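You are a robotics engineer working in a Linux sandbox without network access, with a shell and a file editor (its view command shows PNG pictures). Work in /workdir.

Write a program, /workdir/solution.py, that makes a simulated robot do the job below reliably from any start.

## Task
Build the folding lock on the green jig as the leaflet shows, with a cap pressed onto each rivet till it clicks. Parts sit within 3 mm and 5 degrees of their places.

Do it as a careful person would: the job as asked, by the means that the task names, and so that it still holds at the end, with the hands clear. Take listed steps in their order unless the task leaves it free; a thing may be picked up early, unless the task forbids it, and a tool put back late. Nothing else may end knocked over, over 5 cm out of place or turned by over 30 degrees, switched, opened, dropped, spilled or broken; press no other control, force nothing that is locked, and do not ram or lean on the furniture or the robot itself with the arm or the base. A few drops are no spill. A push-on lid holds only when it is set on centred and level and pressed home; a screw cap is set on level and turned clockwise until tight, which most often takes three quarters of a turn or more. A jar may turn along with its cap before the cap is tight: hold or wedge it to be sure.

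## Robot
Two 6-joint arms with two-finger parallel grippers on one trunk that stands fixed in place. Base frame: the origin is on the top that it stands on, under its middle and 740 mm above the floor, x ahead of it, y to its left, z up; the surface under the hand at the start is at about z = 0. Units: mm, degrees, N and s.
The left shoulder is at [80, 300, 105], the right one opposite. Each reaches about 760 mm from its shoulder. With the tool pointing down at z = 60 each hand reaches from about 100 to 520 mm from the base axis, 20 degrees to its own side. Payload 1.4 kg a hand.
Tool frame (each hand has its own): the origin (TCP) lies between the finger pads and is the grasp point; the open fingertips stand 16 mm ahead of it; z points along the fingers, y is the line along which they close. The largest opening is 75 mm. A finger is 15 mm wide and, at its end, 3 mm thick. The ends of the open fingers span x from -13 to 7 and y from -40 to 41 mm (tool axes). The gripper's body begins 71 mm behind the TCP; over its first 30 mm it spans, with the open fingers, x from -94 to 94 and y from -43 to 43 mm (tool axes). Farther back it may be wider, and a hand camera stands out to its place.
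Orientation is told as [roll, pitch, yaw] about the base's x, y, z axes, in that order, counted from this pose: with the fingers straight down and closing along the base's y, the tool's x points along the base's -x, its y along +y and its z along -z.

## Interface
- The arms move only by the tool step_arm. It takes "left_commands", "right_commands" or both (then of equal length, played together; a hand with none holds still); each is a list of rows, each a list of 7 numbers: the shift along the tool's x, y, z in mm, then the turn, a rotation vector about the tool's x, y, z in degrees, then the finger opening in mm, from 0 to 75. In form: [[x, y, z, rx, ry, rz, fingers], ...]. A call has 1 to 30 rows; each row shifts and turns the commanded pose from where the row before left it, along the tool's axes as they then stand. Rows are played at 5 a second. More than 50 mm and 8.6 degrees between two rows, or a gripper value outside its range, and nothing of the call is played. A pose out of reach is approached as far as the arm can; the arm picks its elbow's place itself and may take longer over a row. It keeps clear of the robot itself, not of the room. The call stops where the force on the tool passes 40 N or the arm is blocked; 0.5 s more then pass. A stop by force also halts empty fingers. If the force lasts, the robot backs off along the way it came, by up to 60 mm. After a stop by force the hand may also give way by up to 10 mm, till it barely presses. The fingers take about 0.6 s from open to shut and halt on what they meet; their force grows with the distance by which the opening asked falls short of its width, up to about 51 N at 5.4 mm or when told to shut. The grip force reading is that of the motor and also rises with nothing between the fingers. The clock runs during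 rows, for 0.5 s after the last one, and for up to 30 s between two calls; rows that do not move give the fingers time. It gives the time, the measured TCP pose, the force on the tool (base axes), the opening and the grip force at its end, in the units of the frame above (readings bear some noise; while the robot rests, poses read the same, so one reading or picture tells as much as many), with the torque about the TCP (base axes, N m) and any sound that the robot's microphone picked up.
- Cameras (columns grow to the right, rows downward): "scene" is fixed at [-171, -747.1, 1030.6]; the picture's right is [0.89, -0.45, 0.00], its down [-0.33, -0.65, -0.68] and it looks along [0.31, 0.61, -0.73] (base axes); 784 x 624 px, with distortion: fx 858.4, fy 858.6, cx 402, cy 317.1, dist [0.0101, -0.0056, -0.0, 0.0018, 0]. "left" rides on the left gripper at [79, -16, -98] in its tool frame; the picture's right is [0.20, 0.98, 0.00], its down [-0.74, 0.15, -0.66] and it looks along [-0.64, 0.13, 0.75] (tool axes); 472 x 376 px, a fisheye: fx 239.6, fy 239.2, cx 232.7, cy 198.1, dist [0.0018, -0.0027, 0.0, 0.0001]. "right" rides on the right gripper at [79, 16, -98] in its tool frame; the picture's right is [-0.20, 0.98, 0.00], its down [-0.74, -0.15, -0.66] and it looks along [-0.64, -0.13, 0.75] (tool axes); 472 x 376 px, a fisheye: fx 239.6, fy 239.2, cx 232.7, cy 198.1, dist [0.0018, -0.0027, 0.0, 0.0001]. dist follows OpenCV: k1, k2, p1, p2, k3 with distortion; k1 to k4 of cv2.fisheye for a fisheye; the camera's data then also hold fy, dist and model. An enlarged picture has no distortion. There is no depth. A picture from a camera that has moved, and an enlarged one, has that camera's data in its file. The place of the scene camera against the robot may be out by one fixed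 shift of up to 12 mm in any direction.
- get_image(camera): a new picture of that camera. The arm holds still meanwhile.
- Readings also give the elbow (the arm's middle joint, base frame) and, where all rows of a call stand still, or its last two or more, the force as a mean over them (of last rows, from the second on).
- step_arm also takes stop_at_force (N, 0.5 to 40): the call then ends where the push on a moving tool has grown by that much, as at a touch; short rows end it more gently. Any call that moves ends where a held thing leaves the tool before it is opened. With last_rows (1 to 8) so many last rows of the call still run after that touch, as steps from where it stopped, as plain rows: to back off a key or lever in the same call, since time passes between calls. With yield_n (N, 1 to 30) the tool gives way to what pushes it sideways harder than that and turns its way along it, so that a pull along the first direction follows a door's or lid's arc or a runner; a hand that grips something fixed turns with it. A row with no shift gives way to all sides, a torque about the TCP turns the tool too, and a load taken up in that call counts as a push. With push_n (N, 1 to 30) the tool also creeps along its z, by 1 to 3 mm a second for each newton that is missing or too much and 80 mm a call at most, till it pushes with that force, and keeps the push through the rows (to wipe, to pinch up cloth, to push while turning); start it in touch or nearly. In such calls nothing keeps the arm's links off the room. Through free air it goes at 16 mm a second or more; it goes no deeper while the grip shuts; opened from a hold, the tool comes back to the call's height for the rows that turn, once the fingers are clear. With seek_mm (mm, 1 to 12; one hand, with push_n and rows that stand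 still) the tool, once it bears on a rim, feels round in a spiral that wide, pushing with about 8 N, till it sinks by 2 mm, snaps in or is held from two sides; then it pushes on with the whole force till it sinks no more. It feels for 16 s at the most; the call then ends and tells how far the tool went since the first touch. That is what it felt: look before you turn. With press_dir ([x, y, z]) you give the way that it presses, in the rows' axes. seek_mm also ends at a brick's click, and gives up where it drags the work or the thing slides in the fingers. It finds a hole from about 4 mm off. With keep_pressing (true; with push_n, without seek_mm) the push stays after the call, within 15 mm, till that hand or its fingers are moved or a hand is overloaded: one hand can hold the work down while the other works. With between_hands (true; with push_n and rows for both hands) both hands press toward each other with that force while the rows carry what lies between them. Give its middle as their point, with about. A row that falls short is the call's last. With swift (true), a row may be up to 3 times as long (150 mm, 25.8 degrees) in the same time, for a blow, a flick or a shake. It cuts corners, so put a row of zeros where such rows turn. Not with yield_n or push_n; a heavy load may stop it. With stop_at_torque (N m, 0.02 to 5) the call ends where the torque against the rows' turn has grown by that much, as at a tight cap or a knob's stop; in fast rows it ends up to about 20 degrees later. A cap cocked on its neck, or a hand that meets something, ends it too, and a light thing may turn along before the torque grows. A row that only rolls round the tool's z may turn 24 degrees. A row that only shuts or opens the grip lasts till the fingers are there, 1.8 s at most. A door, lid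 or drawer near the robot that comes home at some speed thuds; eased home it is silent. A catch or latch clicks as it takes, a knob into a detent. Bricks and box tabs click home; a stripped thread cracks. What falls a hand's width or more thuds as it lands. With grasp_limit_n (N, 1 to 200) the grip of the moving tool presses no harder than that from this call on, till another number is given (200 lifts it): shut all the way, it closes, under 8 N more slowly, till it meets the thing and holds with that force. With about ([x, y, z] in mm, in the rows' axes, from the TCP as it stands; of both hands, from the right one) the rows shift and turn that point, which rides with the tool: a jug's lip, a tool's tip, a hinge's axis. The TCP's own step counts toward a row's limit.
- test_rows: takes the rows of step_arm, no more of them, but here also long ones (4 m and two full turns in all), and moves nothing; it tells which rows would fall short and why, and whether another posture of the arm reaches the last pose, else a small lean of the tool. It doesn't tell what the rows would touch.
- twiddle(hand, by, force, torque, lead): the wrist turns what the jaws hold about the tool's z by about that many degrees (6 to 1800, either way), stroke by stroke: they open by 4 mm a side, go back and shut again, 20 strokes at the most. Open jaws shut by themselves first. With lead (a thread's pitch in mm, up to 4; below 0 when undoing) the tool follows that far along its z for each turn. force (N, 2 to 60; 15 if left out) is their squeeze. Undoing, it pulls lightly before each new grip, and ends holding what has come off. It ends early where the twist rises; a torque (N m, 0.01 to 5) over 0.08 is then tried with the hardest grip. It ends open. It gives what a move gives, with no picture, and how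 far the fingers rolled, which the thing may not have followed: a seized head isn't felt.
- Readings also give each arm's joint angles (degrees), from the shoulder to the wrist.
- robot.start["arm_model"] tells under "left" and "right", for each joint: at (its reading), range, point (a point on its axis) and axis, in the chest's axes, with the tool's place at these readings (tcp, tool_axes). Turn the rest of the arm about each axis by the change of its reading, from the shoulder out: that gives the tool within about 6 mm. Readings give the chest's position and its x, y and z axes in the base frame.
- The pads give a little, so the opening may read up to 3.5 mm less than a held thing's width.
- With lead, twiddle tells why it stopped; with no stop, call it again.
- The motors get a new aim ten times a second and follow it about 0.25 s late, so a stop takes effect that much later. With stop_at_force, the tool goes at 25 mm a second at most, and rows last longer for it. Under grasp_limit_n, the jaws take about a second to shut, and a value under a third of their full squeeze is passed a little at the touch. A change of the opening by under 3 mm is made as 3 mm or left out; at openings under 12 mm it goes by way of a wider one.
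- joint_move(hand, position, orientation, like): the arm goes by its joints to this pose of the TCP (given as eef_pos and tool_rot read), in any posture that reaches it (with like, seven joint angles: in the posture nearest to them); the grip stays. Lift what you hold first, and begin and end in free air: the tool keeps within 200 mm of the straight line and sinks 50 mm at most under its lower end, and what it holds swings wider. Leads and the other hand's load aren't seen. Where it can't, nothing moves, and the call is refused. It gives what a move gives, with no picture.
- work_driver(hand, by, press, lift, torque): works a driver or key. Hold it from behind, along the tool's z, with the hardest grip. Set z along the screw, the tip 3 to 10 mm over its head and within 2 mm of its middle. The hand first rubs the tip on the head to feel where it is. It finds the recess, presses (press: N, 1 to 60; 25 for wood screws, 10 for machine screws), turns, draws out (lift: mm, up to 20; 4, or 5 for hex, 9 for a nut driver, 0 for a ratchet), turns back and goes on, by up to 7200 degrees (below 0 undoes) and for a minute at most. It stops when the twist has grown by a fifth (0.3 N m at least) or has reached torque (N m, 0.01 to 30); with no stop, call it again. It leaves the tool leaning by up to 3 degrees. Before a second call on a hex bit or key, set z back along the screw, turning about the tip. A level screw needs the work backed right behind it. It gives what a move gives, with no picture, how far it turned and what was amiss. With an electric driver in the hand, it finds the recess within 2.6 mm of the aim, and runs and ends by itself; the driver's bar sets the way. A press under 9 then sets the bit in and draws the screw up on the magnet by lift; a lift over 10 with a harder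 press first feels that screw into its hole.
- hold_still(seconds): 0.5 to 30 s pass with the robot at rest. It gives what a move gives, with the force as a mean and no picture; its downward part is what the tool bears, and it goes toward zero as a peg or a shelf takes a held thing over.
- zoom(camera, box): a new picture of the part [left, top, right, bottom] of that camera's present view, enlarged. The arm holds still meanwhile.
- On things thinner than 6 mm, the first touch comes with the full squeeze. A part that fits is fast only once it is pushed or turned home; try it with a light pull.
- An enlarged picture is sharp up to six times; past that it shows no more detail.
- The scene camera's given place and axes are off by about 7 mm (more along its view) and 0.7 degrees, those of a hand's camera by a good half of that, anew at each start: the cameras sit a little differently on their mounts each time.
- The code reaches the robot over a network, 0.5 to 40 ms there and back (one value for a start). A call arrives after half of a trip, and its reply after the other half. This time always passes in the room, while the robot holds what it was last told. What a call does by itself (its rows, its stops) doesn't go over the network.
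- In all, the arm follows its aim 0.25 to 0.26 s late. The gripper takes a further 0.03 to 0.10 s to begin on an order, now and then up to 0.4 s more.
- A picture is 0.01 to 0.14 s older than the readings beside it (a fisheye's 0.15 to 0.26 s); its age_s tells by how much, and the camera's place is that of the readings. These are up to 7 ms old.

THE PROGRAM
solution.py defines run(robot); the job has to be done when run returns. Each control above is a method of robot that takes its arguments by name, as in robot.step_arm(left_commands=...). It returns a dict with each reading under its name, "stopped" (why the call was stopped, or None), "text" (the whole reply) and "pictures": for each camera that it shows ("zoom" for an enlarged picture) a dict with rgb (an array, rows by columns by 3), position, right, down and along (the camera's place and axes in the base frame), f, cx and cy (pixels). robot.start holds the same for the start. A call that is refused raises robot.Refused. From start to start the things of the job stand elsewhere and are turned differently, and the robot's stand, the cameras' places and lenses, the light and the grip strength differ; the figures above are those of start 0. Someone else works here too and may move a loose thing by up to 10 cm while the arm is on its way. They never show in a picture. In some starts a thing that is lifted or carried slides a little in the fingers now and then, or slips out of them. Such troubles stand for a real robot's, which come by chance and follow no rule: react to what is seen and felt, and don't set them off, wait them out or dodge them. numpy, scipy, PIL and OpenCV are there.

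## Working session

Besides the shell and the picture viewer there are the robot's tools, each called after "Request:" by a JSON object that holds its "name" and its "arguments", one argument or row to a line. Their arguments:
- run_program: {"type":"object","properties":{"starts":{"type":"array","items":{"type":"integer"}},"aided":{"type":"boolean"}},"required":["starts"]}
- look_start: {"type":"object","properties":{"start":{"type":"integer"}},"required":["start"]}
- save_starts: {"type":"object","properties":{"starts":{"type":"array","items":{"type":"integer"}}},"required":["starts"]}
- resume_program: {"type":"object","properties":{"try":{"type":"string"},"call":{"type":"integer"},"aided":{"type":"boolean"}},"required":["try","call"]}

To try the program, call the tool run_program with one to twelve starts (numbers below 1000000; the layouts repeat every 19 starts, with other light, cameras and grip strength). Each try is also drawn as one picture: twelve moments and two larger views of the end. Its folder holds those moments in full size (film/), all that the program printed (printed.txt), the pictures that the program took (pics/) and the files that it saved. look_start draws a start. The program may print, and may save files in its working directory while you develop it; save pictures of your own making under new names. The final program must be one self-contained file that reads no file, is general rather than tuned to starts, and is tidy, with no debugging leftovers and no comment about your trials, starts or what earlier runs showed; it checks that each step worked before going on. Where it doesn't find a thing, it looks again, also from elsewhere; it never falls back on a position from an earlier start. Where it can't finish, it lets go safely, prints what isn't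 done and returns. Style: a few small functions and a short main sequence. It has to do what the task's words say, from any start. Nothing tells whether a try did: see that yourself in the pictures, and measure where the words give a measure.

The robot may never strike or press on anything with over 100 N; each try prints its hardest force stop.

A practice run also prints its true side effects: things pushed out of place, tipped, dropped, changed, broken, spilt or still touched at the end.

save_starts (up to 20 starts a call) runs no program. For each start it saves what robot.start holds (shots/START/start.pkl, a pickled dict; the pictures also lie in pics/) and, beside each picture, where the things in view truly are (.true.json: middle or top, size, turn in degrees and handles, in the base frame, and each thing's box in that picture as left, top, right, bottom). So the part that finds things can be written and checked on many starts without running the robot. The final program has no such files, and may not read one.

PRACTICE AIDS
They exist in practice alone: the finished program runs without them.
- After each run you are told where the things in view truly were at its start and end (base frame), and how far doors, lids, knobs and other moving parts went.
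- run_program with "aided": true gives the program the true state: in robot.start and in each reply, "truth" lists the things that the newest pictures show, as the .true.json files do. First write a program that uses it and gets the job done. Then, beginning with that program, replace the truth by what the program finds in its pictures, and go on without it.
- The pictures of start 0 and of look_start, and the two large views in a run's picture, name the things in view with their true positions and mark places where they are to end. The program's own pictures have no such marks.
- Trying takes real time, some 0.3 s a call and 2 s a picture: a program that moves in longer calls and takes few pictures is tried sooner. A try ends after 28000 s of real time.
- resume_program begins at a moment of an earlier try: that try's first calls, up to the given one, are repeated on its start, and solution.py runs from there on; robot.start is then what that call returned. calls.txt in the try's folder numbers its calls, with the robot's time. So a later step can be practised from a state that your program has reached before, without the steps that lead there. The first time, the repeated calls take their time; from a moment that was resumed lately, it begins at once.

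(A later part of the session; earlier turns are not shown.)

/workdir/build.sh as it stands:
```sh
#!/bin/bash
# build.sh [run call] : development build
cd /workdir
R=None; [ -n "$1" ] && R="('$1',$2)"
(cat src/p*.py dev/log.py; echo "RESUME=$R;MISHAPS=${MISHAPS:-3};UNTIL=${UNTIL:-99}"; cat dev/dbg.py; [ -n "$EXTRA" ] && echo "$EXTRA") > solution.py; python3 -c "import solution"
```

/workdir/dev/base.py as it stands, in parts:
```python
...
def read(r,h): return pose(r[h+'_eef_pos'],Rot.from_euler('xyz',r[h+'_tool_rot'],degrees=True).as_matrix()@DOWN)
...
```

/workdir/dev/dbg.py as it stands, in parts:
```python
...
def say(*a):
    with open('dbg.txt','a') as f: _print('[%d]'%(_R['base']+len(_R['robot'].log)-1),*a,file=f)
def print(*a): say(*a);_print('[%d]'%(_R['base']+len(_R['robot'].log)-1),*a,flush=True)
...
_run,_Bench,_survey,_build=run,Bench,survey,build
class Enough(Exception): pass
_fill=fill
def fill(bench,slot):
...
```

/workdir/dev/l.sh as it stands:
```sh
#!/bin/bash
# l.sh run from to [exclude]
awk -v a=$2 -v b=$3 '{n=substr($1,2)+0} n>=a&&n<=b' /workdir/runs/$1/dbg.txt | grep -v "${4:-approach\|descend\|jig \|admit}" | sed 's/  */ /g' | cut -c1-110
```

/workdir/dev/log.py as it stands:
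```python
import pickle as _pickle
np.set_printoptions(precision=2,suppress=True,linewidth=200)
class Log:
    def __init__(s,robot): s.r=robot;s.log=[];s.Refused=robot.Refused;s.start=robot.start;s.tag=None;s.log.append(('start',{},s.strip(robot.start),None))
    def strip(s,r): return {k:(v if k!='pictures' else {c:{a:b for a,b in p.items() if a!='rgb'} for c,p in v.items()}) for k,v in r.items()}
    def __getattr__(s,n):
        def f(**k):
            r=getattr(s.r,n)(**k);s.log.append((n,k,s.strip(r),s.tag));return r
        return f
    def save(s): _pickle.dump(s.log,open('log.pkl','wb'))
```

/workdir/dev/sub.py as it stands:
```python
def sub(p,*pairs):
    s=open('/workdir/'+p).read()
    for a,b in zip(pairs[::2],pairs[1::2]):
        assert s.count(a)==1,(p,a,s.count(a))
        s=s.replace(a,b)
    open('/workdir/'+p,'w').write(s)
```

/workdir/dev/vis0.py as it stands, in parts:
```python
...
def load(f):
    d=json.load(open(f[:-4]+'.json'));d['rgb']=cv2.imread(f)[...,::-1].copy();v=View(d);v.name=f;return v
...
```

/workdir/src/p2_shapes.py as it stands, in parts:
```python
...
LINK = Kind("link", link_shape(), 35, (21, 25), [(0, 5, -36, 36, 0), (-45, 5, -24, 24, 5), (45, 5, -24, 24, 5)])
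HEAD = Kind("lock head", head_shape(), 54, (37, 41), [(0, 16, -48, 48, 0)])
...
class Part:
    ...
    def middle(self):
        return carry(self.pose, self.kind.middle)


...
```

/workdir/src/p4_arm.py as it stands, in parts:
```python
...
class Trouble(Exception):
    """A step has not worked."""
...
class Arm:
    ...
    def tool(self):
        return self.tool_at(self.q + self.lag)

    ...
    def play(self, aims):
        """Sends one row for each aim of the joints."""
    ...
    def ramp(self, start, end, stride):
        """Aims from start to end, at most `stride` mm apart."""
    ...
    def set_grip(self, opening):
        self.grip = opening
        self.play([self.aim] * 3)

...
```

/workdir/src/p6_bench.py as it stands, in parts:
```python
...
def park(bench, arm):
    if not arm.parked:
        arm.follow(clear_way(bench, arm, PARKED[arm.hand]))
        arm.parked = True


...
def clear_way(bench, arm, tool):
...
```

```bash
cd /workdir && python3 - <<'E'
exec(open('dev/sub.py').read())
sub('dev/dbg.py','''class Enough(Exception): pass
''','''_travel=travel
def travel(bench,arm,tool):
    rng=_R.setdefault('rng',np.random.default_rng(int(abs(sum(bench.robot.start['left_eef_pos'])*1000))+SEED))
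    if arm.load and _R.get('drops',0)<DROPS and rng.random()<(.16 if arm.load.kind is LINK else .12 if arm.load.kind is HEAD else .05):
        _R['drops']=_R.get('drops',0)+1
        park(bench,next(o for o in bench.arms if o is not arm));arm.parked=False;aims=[arm.aim]
        for q in clear_way(bench,arm,tool): aims+=arm.ramp(aims[-1],q,35)
        arm.play(aims[1:1+max(1,int(len(aims)*rng.uniform(.3,1.05)))]);print('INJECT',arm.load.kind.name,arm.tool[:3,3].round(),'built',len(bench.built))
        with suppress(Trouble): arm.set_grip(arm.load.kind.opening+4)
        raise Trouble('injected')
    _travel(bench,arm,tool)
_put_aside=put_aside
def put_aside(bench,parts):
    if parts: say('put aside',[(p.kind.name,p.middle.round()) for p in parts])
    return _put_aside(bench,parts)
class Enough(Exception): pass
''')
sub('build.sh','UNTIL=${UNTIL:-99}','UNTIL=${UNTIL:-99};DROPS=${DROPS:-0};SEED=${SEED:-0}')
E
MISHAPS=14 DROPS=3 ./build.sh
```

```text
(no output)
```

Request:
{"name": "run_program", "arguments": {
  "starts": [76,77,78,79,80,81,82,83],
  "aided": true
}}

```text
start 76: the program ran to its end; ended at 1917 s after 1072 calls; force stops 0; side effects: none; picture: runs/026_start76/film.png
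truly, at the start (base frame, mm): green link jig middle [252.0, 102.0, 19.0], turned 179.0 degrees; steel rivet middle [412.0, -115.0, 22.0], turned 50.0 degrees; steel rivet middle [300.0, -179.0, 22.0], turned 56.0 degrees; steel rivet middle [277.0, -274.0, 22.0], turned -165.0 degrees; steel rivet middle [316.0, -296.0, 22.0], turned -161.0 degrees; steel rivet middle [274.0, -98.0, 14.0], turned 56.0 degrees; steel rivet middle [240.0, -230.0, 22.0], turned 109.0 degrees; black link middle [205.0, 435.0, 21.0], turned -90.0 degrees; black link middle [253.0, 435.0, 21.0], turned -90.0 degrees; black link middle [301.0, 435.0, 21.0], turned -90.0 degrees; black link middle [349.0, 435.0, 21.0], turned -90.0 degrees; black link middle [397.0, 435.0, 21.0], turned -90.0 degrees; black link middle [445.0, 435.0, 21.0], turned -90.0 degrees; orange lock head middle [437.0, -205.0, 24.0], turned -90.0 degrees; orange rivet cap middle [386.0, -186.0, 15.0], turned -14.0 degrees; orange rivet cap middle [221.0, -119.0, 15.0], turned 22.0 degrees
truly, at the end (base frame, mm): green link jig middle [252.0, 102.0, 19.0], turned 179.0 degrees; steel rivet middle [162.0, 44.0, 27.0], turned -105.0 degrees; steel rivet middle [323.0, 41.0, 27.0], turned 60.0 degrees; steel rivet middle [242.0, 42.0, 27.0], turned -106.0 degrees; steel rivet middle [285.0, 161.0, 27.0], turned -104.0 degrees; steel rivet middle [125.0, 165.0, 27.0], turned 88.0 degrees; steel rivet middle [205.0, 163.0, 27.0], turned 160.0 degrees; black link middle [223.0, 103.0, 22.0], turned 107.0 degrees; black link middle [335.0, 227.0, 4.0], turned 178.0 degrees; black link middle [301.0, 435.0, 21.0], turned -90.0 degrees; black link middle [143.0, 105.0, 22.0], turned 107.0 degrees; black link middle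 [304.0, 101.0, 22.0], turned 107.0 degrees; black link middle [264.0, 102.0, 29.0], turned -110.0 degrees; orange lock head middle [437.0, -205.0, 24.0], turned -90.0 degrees; orange rivet cap middle [386.0, -186.0, 15.0], turned -14.0 degrees; orange rivet cap middle [221.0, -119.0, 15.0], turned 22.0 degrees
[177] Trouble: a rivet is no longer where it was
[288] Trouble: the rivet is not between the fingers
[548] Trouble: a rivet is no longer where it was
[667] Trouble: there is no rivet within reach
[746] Trouble: a rivet is no longer where it was
[852] INJECT link [333. 221.  82.] built 6
[853] Trouble: injected
[854] Trouble: the link is not between the fingers
[1039] Trouble: there is no place for the link
[1040] Trouble: there is no place for the link
[1041] Trouble: there is no place for the link
[1042] Trouble: there is no place for the link
[1043] Trouble: there is no place for the link
[1044] Trouble: there is no place for the link
[1045] Trouble: there is no place for the link
[1071] Not done: link 4, link 6, lock head, cap 1, cap 2, cap 3, cap 4, cap 5, cap 6
[1071] t 1917 real 1930
[1072] VERDICT [('link 4', ([39.0, -0.0, -6.0], 0)), ('link 6', ([39.0, 0.0, -6.0], 0)), ('lock head', ([70.0, -245.0, -5.0], 0)), ('cap 1', ([-102.0, -160.0, -23.0], 0))] 9

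start 77: the program ran to its end; ended at 2456 s after 1424 calls; force stops 0; side effects: none; picture: runs/026_start77/film.png
truly, at the start (base frame, mm): green link jig middle [355.0, 65.0, 19.0], turned -90.0 degrees; steel rivet middle [289.0, -315.0, 22.0], turned -42.0 degrees; steel rivet middle [266.0, -254.0, 22.0], turned -114.0 degrees; steel rivet middle [301.0, -375.0, 7.0], turned -145.0 degrees; steel rivet middle [474.0, -226.0, 22.0], turned 119.0 degrees; steel rivet middle [302.0, -205.0, 22.0], turned 25.0 degrees; steel rivet middle [394.0, -345.0, 22.0], turned -57.0 degrees; black link middle [255.0, 385.0, 21.0], turned -90.0 degrees; black link middle [303.0, 385.0, 21.0], turned -90.0 degrees; black link middle [351.0, 385.0, 21.0], turned -90.0 degrees; black link middle [399.0, 385.0, 21.0], turned -90.0 degrees; black link middle [447.0, 385.0, 21.0], turned -90.0 degrees; black link middle [495.0, 385.0, 21.0], turned -90.0 degrees; orange lock head middle [493.0, -340.0, 24.0], turned -22.0 degrees; orange rivet cap middle [242.0, -343.0, 15.0], turned -80.0 degrees; orange rivet cap middle [194.0, -383.0, 9.0], turned 150.0 degrees
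truly, at the end (base frame, mm): green link jig middle [355.0, 65.0, 19.0], turned -90.0 degrees; steel rivet middle [295.0, 98.0, 27.0], turned 170.0 degrees; steel rivet middle [415.0, 57.0, 27.0], turned -85.0 degrees; steel rivet middle [295.0, -63.0, 27.0], turned -105.0 degrees; steel rivet middle [415.0, -22.0, 27.0], turned 147.0 degrees; steel rivet middle [415.0, 137.0, 27.0], turned -81.0 degrees; steel rivet middle [295.0, 17.0, 27.0], turned 169.0 degrees; black link middle [259.0, -4.0, 10.0], turned -90.0 degrees; black link middle [355.0, 77.0, 29.0], turned -19.0 degrees; black link middle [355.0, -2.0, 29.0], turned -18.0 degrees; black link middle [355.0, 117.0, 22.0], turned -162.0 degrees; black link middle [355.0, -43.0, 22.0], turned -161.0 degrees; black link middle [355.0, 37.0, 22.0], turned -162.0 degrees; orange lock head middle [493.0, -340.0, 24.0], turned -22.0 degrees; orange rivet cap middle [242.0, -343.0, 15.0], turned -80.0 degrees; orange rivet cap middle [194.0, -383.0, 9.0], turned 150.0 degrees
[392] INJECT link [370. 186.  96.] built 7
[393] Trouble: injected
[394] Trouble: the link is not between the fingers
[491] INJECT link [274.  47.  88.] built 7
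[492] Trouble: injected
[493] Trouble: the link is not between the fingers
[633] Trouble: stopped in row 5 (left hand): the held thing left the tool; the commanded pose is now the measured one
[634] Trouble: the link is not between the fingers
[774] Trouble: there is no link within reach
[872] Trouble: the link is not between the fingers
[1024] Trouble: the link is not between the fingers
[1124] INJECT link [248.  44.  82.] built 11
[1125] Trouble: injected
[1126] Trouble: the link is not between the fingers
[1217] Trouble: there is no link within reach
[1308] Trouble: there is no link within reach
[1394] Trouble: there is no link within reach
[1423] Not done: link 6, lock head, cap 1, cap 2, cap 3, cap 4, cap 5, cap 6
[1423] t 2456 real 2459
[1424] VERDICT [('link 6', ([0.0, 40.0, -6.0], 0)), ('lock head', ([78.0, -521.0, -5.0], 0)), ('cap 1', ([-173.0, -480.0, -23.0], 0)), ('cap 2', ([-53.0, -440.0, -23.0], 0))] 8

start 78: the program ran to its end; ended at 1920 s after 1224 calls; force stops 0; side effects: none; picture: runs/026_start78/film.png
truly, at the start (base frame, mm): green link jig middle [305.0, 115.0, 19.0], turned -90.0 degrees; steel rivet middle [271.0, -179.0, 22.0], turned 121.0 degrees; steel rivet middle [291.0, -297.0, 22.0], turned -28.0 degrees; steel rivet middle [326.0, -325.0, 7.0], turned -174.0 degrees; steel rivet middle [253.0, -324.0, 7.0], turned 41.0 degrees; steel rivet middle [496.0, -122.0, 7.0], turned -73.0 degrees; steel rivet middle [378.0, -265.0, 22.0], turned -33.0 degrees; black link middle [205.0, 435.0, 21.0], turned -90.0 degrees; black link middle [253.0, 435.0, 21.0], turned -90.0 degrees; black link middle [301.0, 435.0, 21.0], turned -90.0 degrees; black link middle [349.0, 435.0, 21.0], turned -90.0 degrees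; black link middle [397.0, 435.0, 21.0], turned -90.0 degrees; black link middle [445.0, 435.0, 21.0], turned -90.0 degrees; orange lock head middle [437.0, -205.0, 24.0], turned -90.0 degrees; orange rivet cap middle [293.0, -136.0, 15.0], turned 115.0 degrees; orange rivet cap middle [308.0, -190.0, 15.0], turned -54.0 degrees
truly, at the end (base frame, mm): green link jig middle [305.0, 115.0, 19.0], turned -90.0 degrees; black link middle [305.0, 87.0, 22.0], turned -161.0 degrees; black link middle [305.0, 167.0, 22.0], turned -162.0 degrees; black link middle [305.0, -33.0, 29.0], turned -19.0 degrees; black link middle [305.0, 47.0, 29.0], turned -19.0 degrees; black link middle [305.0, 128.0, 29.0], turned -18.0 degrees; black link middle [306.0, 7.0, 22.0], turned -162.0 degrees; orange lock head middle [365.0, 231.0, 29.0], turned -90.0 degrees; orange rivet cap middle [245.0, 147.0, 39.0], turned -4.0 degrees; orange rivet cap middle [365.0, 108.0, 39.0], turned 63.0 degrees; orange rivet cap middle [245.0, 67.0, 39.0], turned 77.0 degrees; orange rivet cap middle [246.0, -13.0, 39.0], turned -107.0 degrees; orange rivet cap middle [365.0, 27.0, 39.0], turned 110.0 degrees; orange rivet cap middle [365.0, 187.0, 39.0], turned -1.0 degrees; link board middle [325.0, 435.0, 9.0], turned -90.0 degrees; green t-shirt middle [262.0, -497.0, 40.0], its own corners (two of the hem, then the upper outer ends) [[394.0, -498.0, 3.0], [247.0, -521.0, 2.0], [359.0, -392.0, 2.0], [348.0, -564.0, 1.0]], the middle of its top edge [132.0, -471.0, 8.0], 13% lying open
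[209] INJECT rivet [282. 110.  73.] built 0
[210] Trouble: injected
[211] Trouble: the rivet is not between the fingers
[412] INJECT rivet [333. 108.  80.] built 2
[413] Trouble: injected
[414] Trouble: the rivet is not between the fingers
[1223] All parts are in their places.
[1223] t 1920 real 2138
[1224] VERDICT ok 0

start 79: the program ran to its end; ended at 1321 s after 871 calls; force stops 0; side effects: none; picture: runs/026_start79/film.png
truly, at the start (base frame, mm): green link jig middle [305.0, 15.0, 19.0], turned -90.0 degrees; steel rivet middle [244.0, -221.0, 22.0], turned -70.0 degrees; steel rivet middle [459.0, -408.0, 13.0], turned 23.0 degrees; steel rivet middle [209.0, -320.0, 22.0], turned -18.0 degrees; steel rivet middle [302.0, -425.0, 7.0], turned 39.0 degrees; steel rivet middle [262.0, -410.0, 13.0], turned 25.0 degrees; black link middle [205.0, 335.0, 21.0], turned -90.0 degrees; black link middle [253.0, 335.0, 21.0], turned -90.0 degrees; black link middle [301.0, 335.0, 21.0], turned -90.0 degrees; black link middle [349.0, 335.0, 21.0], turned -90.0 degrees; black link middle [397.0, 335.0, 21.0], turned -90.0 degrees; black link middle [445.0, 335.0, 21.0], turned -90.0 degrees; orange lock head middle [465.0, -259.0, 24.0], turned -31.0 degrees; orange rivet cap middle [294.0, -264.0, 15.0], turned 170.0 degrees; orange rivet cap middle [253.0, -349.0, 15.0], turned 101.0 degrees; orange rivet cap middle [208.0, -363.0, 15.0], turned 142.0 degrees
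truly, at the end (base frame, mm): green link jig middle [305.0, 15.0, 19.0], turned -90.0 degrees; black link middle [305.0, -133.0, 29.0], turned -18.0 degrees; black link middle [306.0, -93.0, 22.0], turned -162.0 degrees; black link middle [305.0, 27.0, 29.0], turned -19.0 degrees; black link middle [305.0, 67.0, 22.0], turned -161.0 degrees; black link middle [306.0, -13.0, 22.0], turned -162.0 degrees; black link middle [305.0, -53.0, 29.0], turned -19.0 degrees; orange lock head middle [366.0, 131.0, 29.0], turned -90.0 degrees; orange rivet cap middle [245.0, 47.0, 39.0], turned 5.0 degrees; orange rivet cap middle [365.0, -73.0, 39.0], turned 145.0 degrees; orange rivet cap middle [245.0, -113.0, 39.0], turned 41.0 degrees; orange rivet cap middle [365.0, 7.0, 39.0], turned -34.0 degrees; orange rivet cap middle [365.0, 87.0, 39.0], turned -173.0 degrees; orange rivet cap middle [245.0, -33.0, 39.0], turned 179.0 degrees; rivet board middle [325.0, -305.0, 5.0], turned -90.0 degrees; link board middle [325.0, 335.0, 9.0], turned -90.0 degrees
[240] INJECT rivet [168. -25.  63.] built 4
[241] Trouble: injected
[242] Trouble: the rivet is not between the fingers
[870] All parts are in their places.
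[870] t 1321 real 1701
[871] VERDICT ok 0

start 80: the program ran to its end; ended at 1539 s after 958 calls; force stops 0; side effects: none; picture: runs/026_start80/film.png
truly, at the start (base frame, mm): green link jig middle [305.0, 15.0, 19.0], turned -90.0 degrees; steel rivet middle [184.0, -409.0, 13.0], turned -36.0 degrees; steel rivet middle [197.0, -273.0, 22.0], turned 14.0 degrees; steel rivet middle [273.0, -410.0, 13.0], turned 170.0 degrees; steel rivet middle [361.0, -271.0, 22.0], turned -16.0 degrees; steel rivet middle [484.0, -231.0, 13.0], turned 22.0 degrees; steel rivet middle [269.0, -354.0, 22.0], turned 73.0 degrees; black link middle [205.0, 335.0, 21.0], turned -90.0 degrees; black link middle [253.0, 335.0, 21.0], turned -90.0 degrees; black link middle [301.0, 335.0, 21.0], turned -90.0 degrees; black link middle [349.0, 335.0, 21.0], turned -90.0 degrees; black link middle [397.0, 335.0, 21.0], turned -90.0 degrees; black link middle [445.0, 335.0, 21.0], turned -90.0 degrees; orange lock head middle [472.0, -316.0, 25.0], turned -163.0 degrees; orange rivet cap middle [375.0, -375.0, 15.0], turned -3.0 degrees; orange rivet cap middle [267.0, -226.0, 15.0], turned 159.0 degrees
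truly, at the end (base frame, mm): green link jig middle [305.0, 15.0, 19.0], turned -90.0 degrees; steel rivet middle [365.0, 7.0, 27.0], turned -101.0 degrees; steel rivet middle [365.0, -73.0, 27.0], turned 33.0 degrees; steel rivet middle [245.0, -113.0, 27.0], turned 42.0 degrees; steel rivet middle [245.0, 47.0, 27.0], turned 37.0 degrees; steel rivet middle [245.0, -33.0, 27.0], turned 38.0 degrees; steel rivet middle [365.0, 87.0, 27.0], turned 148.0 degrees; black link middle [305.0, -53.0, 29.0], turned -19.0 degrees; black link middle [305.0, 27.0, 29.0], turned -19.0 degrees; black link middle [305.0, 67.0, 22.0], turned -162.0 degrees; black link middle [305.0, -13.0, 22.0], turned -162.0 degrees; black link middle [305.0, -93.0, 22.0], turned -162.0 degrees; black link middle [305.0, -133.0, 29.0], turned -19.0 degrees; orange lock head middle [246.0, -485.0, 17.0], turned 169.0 degrees; orange rivet cap middle [375.0, -375.0, 15.0], turned -3.0 degrees; orange rivet cap middle [267.0, -226.0, 15.0], turned 159.0 degrees
[189] INJECT rivet [365.   1.  85.] built 2
[190] Trouble: injected
[191] Trouble: the rivet is not between the fingers
[636] Trouble: stopped in row 5 (left hand): the held thing left the tool; the commanded pose is now the measured one
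[637] Trouble: the lock head is not between the fingers
[736] INJECT lock head [295. 110.  95.] built 12
[737] Trouble: injected
[738] Trouble: the lock head is not between the fingers
[838] Trouble: stopped in row 6 (right hand): the held thing left the tool; the commanded pose is now the measured one
[839] Trouble: the lock head is not between the fingers
[925] INJECT lock head [ 269. -416.  104.] built 12
[926] Trouble: injected
[927] Trouble: the lock head is not between the fingers
[957] Not done: lock head, cap 1, cap 2, cap 3, cap 4, cap 5, cap 6
[957] t 1539 real 1600
[958] VERDICT [('lock head', ([-119.0, -616.0, -12.0], 5)), ('cap 1', ([-98.0, -313.0, -23.0], 0)), ('cap 2', ([22.0, -273.0, -23.0], 0)), ('cap 3', ([-98.0, -233.0, -23.0], 0))] 7

start 81: the program ran to its end; ended at 1232 s after 872 calls; force stops 0; side effects: none; picture: runs/026_start81/film.png
truly, at the start (base frame, mm): green link jig middle [355.0, 65.0, 19.0], turned -90.0 degrees; steel rivet middle [362.0, -254.0, 22.0], turned 26.0 degrees; steel rivet middle [380.0, -303.0, 22.0], turned 145.0 degrees; steel rivet middle [226.0, -134.0, 7.0], turned 178.0 degrees; steel rivet middle [504.0, -171.0, 22.0], turned -95.0 degrees; steel rivet middle [332.0, -163.0, 22.0], turned -112.0 degrees; steel rivet middle [449.0, -200.0, 22.0], turned 60.0 degrees; black link middle [255.0, 385.0, 21.0], turned -90.0 degrees; black link middle [303.0, 385.0, 21.0], turned -90.0 degrees; black link middle [351.0, 385.0, 21.0], turned -90.0 degrees; black link middle [399.0, 385.0, 21.0], turned -90.0 degrees; black link middle [447.0, 385.0, 21.0], turned -90.0 degrees; black link middle [495.0, 385.0, 21.0], turned -90.0 degrees; orange lock head middle [510.0, -325.0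, 24.0], turned 163.0 degrees; orange rivet cap middle [325.0, -252.0, 15.0], turned -128.0 degrees; orange rivet cap middle [283.0, -379.0, 6.0], turned -66.0 degrees
truly, at the end (base frame, mm): green link jig middle [355.0, 65.0, 19.0], turned -90.0 degrees; black link middle [355.0, 37.0, 22.0], turned -162.0 degrees; black link middle [355.0, 117.0, 22.0], turned -162.0 degrees; black link middle [355.0, -3.0, 29.0], turned -19.0 degrees; black link middle [354.0, -43.0, 22.0], turned -162.0 degrees; black link middle [355.0, 77.0, 29.0], turned -18.0 degrees; black link middle [355.0, -83.0, 29.0], turned -19.0 degrees; orange lock head middle [414.0, 182.0, 29.0], turned -90.0 degrees; orange rivet cap middle [415.0, 137.0, 39.0], turned -51.0 degrees; orange rivet cap middle [295.0, -63.0, 39.0], turned 97.0 degrees; orange rivet cap middle [295.0, 17.0, 39.0], turned 26.0 degrees; orange rivet cap middle [415.0, -23.0, 39.0], turned 23.0 degrees; orange rivet cap middle [295.0, 97.0, 39.0], turned 71.0 degrees; orange rivet cap middle [415.0, 57.0, 39.0], turned 31.0 degrees; rivet board middle [375.0, -255.0, 5.0], turned -90.0 degrees; link board middle [375.0, 385.0, 9.0], turned -90.0 degrees
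[871] All parts are in their places.
[871] t 1232 real 1499
[872] VERDICT ok 0

start 82: the program ran to its end; ended at 2003 s after 1322 calls; force stops 0; side effects: none; picture: runs/026_start82/film.png
truly, at the start (base frame, mm): green link jig middle [355.0, 165.0, 19.0], turned -90.0 degrees; steel rivet middle [263.0, -281.0, 7.0], turned 141.0 degrees; steel rivet middle [427.0, -248.0, 22.0], turned 111.0 degrees; steel rivet middle [345.0, -240.0, 22.0], turned -71.0 degrees; steel rivet middle [399.0, -115.0, 22.0], turned 161.0 degrees; steel rivet middle [418.0, -41.0, 7.0], turned 158.0 degrees; steel rivet middle [308.0, -43.0, 7.0], turned -12.0 degrees; black link middle [255.0, 485.0, 21.0], turned -90.0 degrees; black link middle [303.0, 485.0, 21.0], turned -90.0 degrees; black link middle [351.0, 485.0, 21.0], turned -90.0 degrees; black link middle [399.0, 485.0, 21.0], turned -90.0 degrees; black link middle [447.0, 485.0, 21.0], turned -90.0 degrees; black link middle [495.0, 485.0, 21.0], turned -90.0 degrees; orange lock head middle [546.0, -203.0, 20.0], turned -50.0 degrees; orange rivet cap middle [231.0, -200.0, 15.0], turned -180.0 degrees; orange rivet cap middle [266.0, -121.0, 15.0], turned -144.0 degrees
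truly, at the end (base frame, mm): green link jig middle [355.0, 165.0, 19.0], turned -90.0 degrees; steel rivet middle [295.0, 197.0, 27.0], turned 20.0 degrees; black link middle [355.0, 217.0, 22.0], turned -162.0 degrees; black link middle [355.0, 137.0, 22.0], turned -161.0 degrees; black link middle [355.0, 56.0, 22.0], turned -162.0 degrees; black link middle [355.0, 177.0, 29.0], turned -19.0 degrees; black link middle [355.0, 17.0, 29.0], turned -18.0 degrees; black link middle [355.0, 97.0, 29.0], turned -18.0 degrees; orange lock head middle [415.0, 281.0, 29.0], turned -90.0 degrees; orange rivet cap middle [295.0, 117.0, 39.0], turned -135.0 degrees; orange rivet cap middle [415.0, 237.0, 39.0], turned -73.0 degrees; orange rivet cap middle [415.0, 77.0, 39.0], turned 0.0 degrees; orange rivet cap middle [415.0, 157.0, 39.0], turned 117.0 degrees; orange rivet cap middle [295.0, 37.0, 39.0], turned -71.0 degrees; orange rivet cap middle [285.0, 181.0, 23.0], turned -34.0 degrees; green t-shirt middle [312.0, -447.0, 40.0], its own corners (two of the hem, then the upper outer ends) [[444.0, -448.0, 3.0], [297.0, -471.0, 2.0], [409.0, -342.0, 2.0], [398.0, -514.0, 1.0]], the middle of its top edge [182.0, -421.0, 7.0], 13% lying open
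[350] INJECT rivet [157.  81.  67.] built 4
[351] Trouble: injected
[352] Trouble: the rivet is not between the fingers
[609] INJECT link [461. 386.  77.] built 9
[610] Trouble: injected
[611] Trouble: the link is not between the fingers
[924] INJECT cap [302. 126.  98.] built 14
[925] Trouble: injected
[926] Trouble: the cap is not between the fingers
[1103] Not done: cap 2 is on its rivet but was not heard to click.
[1321] All parts are in their places.
[1321] t 2003 real 2333
[1322] VERDICT [('cap 2', ([-10.0, -16.0, -15.0], 87))] 1

start 83: the program ran to its end; ended at 2291 s after 1429 calls; force stops 0; side effects: none; picture: runs/026_start83/film.png
truly, at the start (base frame, mm): green link jig middle [311.0, -111.0, 19.0], turned -177.0 degrees; steel rivet middle [391.0, -427.0, 22.0], turned -179.0 degrees; steel rivet middle [300.0, -456.0, 22.0], turned -115.0 degrees; steel rivet middle [324.0, -388.0, 22.0], turned 120.0 degrees; steel rivet middle [536.0, -355.0, 7.0], turned -51.0 degrees; steel rivet middle [425.0, -322.0, 22.0], turned 70.0 degrees; steel rivet middle [331.0, -310.0, 22.0], turned -146.0 degrees; black link middle [255.0, 285.0, 21.0], turned -90.0 degrees; black link middle [303.0, 285.0, 21.0], turned -90.0 degrees; black link middle [351.0, 285.0, 21.0], turned -90.0 degrees; black link middle [399.0, 285.0, 21.0], turned -90.0 degrees; black link middle [447.0, 285.0, 21.0], turned -90.0 degrees; black link middle [495.0, 285.0, 21.0], turned -90.0 degrees; orange lock head middle [476.0, -363.0, 24.0], turned -86.0 degrees; orange rivet cap middle [492.0, -250.0, 6.0], turned 10.0 degrees; orange rivet cap middle [326.0, -268.0, 6.0], turned 137.0 degrees
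truly, at the end (base frame, mm): green link jig middle [311.0, -111.0, 19.0], turned -177.0 degrees; steel rivet middle [260.0, -54.0, 27.0], turned 63.0 degrees; steel rivet middle [227.0, -176.0, 27.0], turned 63.0 degrees; steel rivet middle [306.0, -171.0, 27.0], turned 168.0 degrees; steel rivet middle [180.0, -58.0, 27.0], turned 83.0 degrees; steel rivet middle [386.0, -167.0, 27.0], turned 130.0 degrees; steel rivet middle [339.0, -49.0, 27.0], turned 51.0 degrees; black link middle [323.0, -110.0, 29.0], turned -105.0 degrees; black link middle [283.0, -112.0, 22.0], turned 111.0 degrees; black link middle [363.0, -108.0, 22.0], turned 111.0 degrees; black link middle [203.0, -117.0, 22.0], turned 112.0 degrees; black link middle [164.0, -119.0, 29.0], turned -105.0 degrees; black link middle [244.0, -115.0, 29.0], turned -105.0 degrees; orange lock head middle [431.0, -164.0, 29.0], turned -177.0 degrees; orange rivet cap middle [227.0, -176.0, 39.0], turned 54.0 degrees; orange rivet cap middle [260.0, -54.0, 39.0], turned -161.0 degrees
[178] Trouble: a rivet is no longer where it was
[306] INJECT rivet [ 380. -176.   80.] built 0
[307] Trouble: injected
[308] Trouble: the rivet is not between the fingers
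[394] INJECT rivet [ 306. -395.   84.] built 0
[395] Trouble: injected
[396] Trouble: the rivet is not between the fingers
[661] Trouble: a rivet is no longer where it was
[948] INJECT link [ 237. -116.   88.] built 10
[949] Trouble: injected
[950] Trouble: the link is not between the fingers
[1428] All parts are in their places.
[1428] t 2291 real 2418
[1429] VERDICT [('cap 1', ([-159.0, -9.0, 1.0], 0)), ('cap 2', ([-80.0, -5.0, 1.0], 0)), ('cap 3', ([-79.0, -5.0, 1.0], 0)), ('cap 6', ([80.0, 4.0, 1.0], 0))] 4
```

```bash
cd /workdir; dev/l.sh 026_start76 1000 1046 "approach\|descend\|jig \|admit" | head -16; echo; dev/l.sh 026_start76 160 180 | tail -5;  dev/l.sh 026_start76 255 290 "approach\|jig \|admit\|seat" | tail -12; dev/l.sh 026_start76 535 550 | tail -3; dev/l.sh 026_start76 600 800 "approach\|jig \|admit [cl]\|seat" | head -30; echo; grep -c snap runs/026_start83/dbg.txt
```

```text
[1000] push 3: gap -0.2 [-0.84 -0.57] [1.4, 0.6, 0.2] w23.5
[1005] seat link 5 OK 0.72 497 [-0.33 -0.54 0.71 0.92 0.21 -0.03]
[1005] pick left link [447.23 439.29 17.71] tilt 1 ypr [-90. -0. 1.]
[1007] examine 0.72 [-0.3 -0.4 2.85 -0.87 -1.1 0.03]
[1014] hold 0.71 w23.5 [ 0.93 0.29 0.68 -0.2 -0.53 -0. ]
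[1014] BUILD left link 2 ypr [-110. -1. -0.] t=1855 real 1862
[1017] hold 0.69 w23.5 [ 0.14 -0.13 -0.27 0. 0.24 -0. ]
[1023] hold 0.63 w23.5 [-0.03 0.03 0.01 0.02 -0.02 -0.01]
[1025] push 3: gap 1.2 [0.09 0.68] [0.8, -0.8, 3.3] w23.5
[1030] seat link 2 OK 0.64 519 [-0.38 -0.07 -0. -0.36 0.06 0.09]
[1030] pick left link [333.49 220.77 5.51] tilt 0 ypr [-24. -6. -0.]
[1032] examine 0.45 [-0.51 1. -1.81 2.19 0.98 0.8 ]
[1039] hold 0.53 w24.1 [-2. 0.25 -4.98 -0.11 -4.89 -0.01]
[1039] Trouble: there is no place for the link
[1040] Trouble: there is no place for the link
[1041] Trouble: there is no place for the link

[175] scan missing [0, 0, 0, 0] real 428
[175] put aside [('rivet', array([127., 167., 22.]))]
[175] pick left rivet [126.78 166.6 22.01] tilt 24 ypr [44. 13. 6.]
[177] examine 0.00 [ -4.41 -7.66 -7.73 -20.28 12.21 2.19]
[177] Trouble: a rivet is no longer where it was
[279] scan missing [0, 0, 0, 0] real 647
[279] put aside [('rivet', array([207., 167., 34.]))]
[279] pick right rivet [207.11 167.27 34.36] tilt 5 ypr [-43. 20. 4.]
[282] examine 0.31 [ 0.34 0.6 -3.13 -1.9 -3.3 -0.16]
[287] descend x2 [ 0.05 -0.32 0.35]
[288] Trouble: the rivet is not between the fingers
[546] pick right rivet [273.48 -91.48 6.35] tilt 100 ypr [114. 10. -0.]
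[548] examine 0.21 [ 6.42 -2.31 12.47 -0.89 -99.77 0.79]
[548] Trouble: a rivet is no longer where it was
[606] inspect 5 faulty []
[667] scan missing [1, 0, 1, 0] real 1273
[667] Trouble: there is no rivet within reach
[728] inspect 5 faulty []
[743] admit rivet [277.5 -95.7 13.37] tilt 21 0.46
[743] scan missing [0, 0, 0, 0] real 1410
[743] pick right rivet [277.5 -95.7 13.37] tilt 21 ypr [ 57. -25. -14.]
[746] examine 0.21 [ -6.68 -4.14 5.67 -21.18 84.66 46.61]
[746] Trouble: a rivet is no longer where it was

6
```

```bash
cd /workdir && dev/l.sh 026_start82 1040 1110 "approach\|descend\|jig \|admit" | tail -26; dev/l.sh 026_start82 1280 1322 | grep "cap 2\|inspect"
```

```text
[1049] seat link 4 OK 0.74 394 [ 0.42 -0.01 -0.56 -0.18 0.24 -0.06]
[1051] seat link 6 OK 0.73 436 [-0.06 -0.04 0.03 -1.63 0.17 0.06]
[1054] seat lock head OK 0.80 406 [ 0.58 -0.3 -0.69 -0.92 -0.25 0.11]
[1056] seat cap 1 OK 0.94 81 [ 0.01 -0.05 -0.01 -0.28 -0.03 0.02]
[1059] seat rivet 6 OK 0.49 59 [ 0.1 -0.06 0.03 -0.13 -0.2 0.01]
[1059] inspect 14 faulty []
[1059] pick right cap [ 280.89 -176.34 14.12] tilt 0 ypr [106. -30. 0.]
[1062] examine 0.80 [ 0.35 0.48 -0.12 0.35 -0.42 0.53]
[1067] hold 0.76 w16.8 [-1.74 -0.31 2.26 -0.01 -0.33 0.02]
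[1067] BUILD right cap 2 ypr [ 88. -30. -0.] t=1654 real 1818
[1070] hold 0.67 w16.8 [-0.83 -0.09 1.05 -0.02 -0.23 0.03]
[1076] hold 0.61 w16.8 [-0.19 0.02 0.29 0.01 -0.27 -0.02]
[1078] push 3: gap 3.2 [ 0.24 -1.06] [0.7, 0.4, 4.4] w16.8
[1079] push 10: gap 1.5 [-0.36 -1.31] [-0.1, -2.6, 9.2] w16.8
[1080] push 15: gap 0.1 [-2.09 -0.8 ] [0.6, -0.5, 16.4] w16.8
[1081] push 20: gap -1.3 [-2.49 -1.3 ] [-1.4, -2.5, 19.9] w16.8
[1082] push 25: gap -10.1 [-4.38 -5.97] [-3.4, -3.1, 22.7] w16.8
[1087] seat cap 2 OK 0.32 95 [-0.08 0.11 -0.02 -0.01 0.13 0. ]
[1087] fingertips
[1093] push 8: gap -15.9 [ -5.94 -10.69] [0.2, 1.1, 6.4] w0.0
[1094] push 16: gap -18.1 [ -6.22 -11.15] [-1.5, -3.3, 11.8] w0.0
[1095] push 24: gap -20.6 [ -7.68 -11.28] [-3.3, -5.9, 18.7] w0.0
[1096] push 30: gap -25.8 [ -8.65 -13.24] [-1.1, -2.6, 26.7] w0.0
[1103] Not done: cap 2 is on its rivet but was not heard to click.
[1103] pick right cap [ 364.28 -212.65 14.15] tilt 0 ypr [-76. 6. 0.]
[1105] examine 0.85 [ 0.94 -0.7 0.37 -0.88 -0.06 -1.17]
[1302] seat cap 2 OK 0.23 81 [ 1.58 -1.47 -0.02 -0.01 0.1 -0.02]
[1318] inspect 19 faulty []
[1322] VERDICT [('cap 2', ([-10.0, -16.0, -15.0], 87))] 1
```

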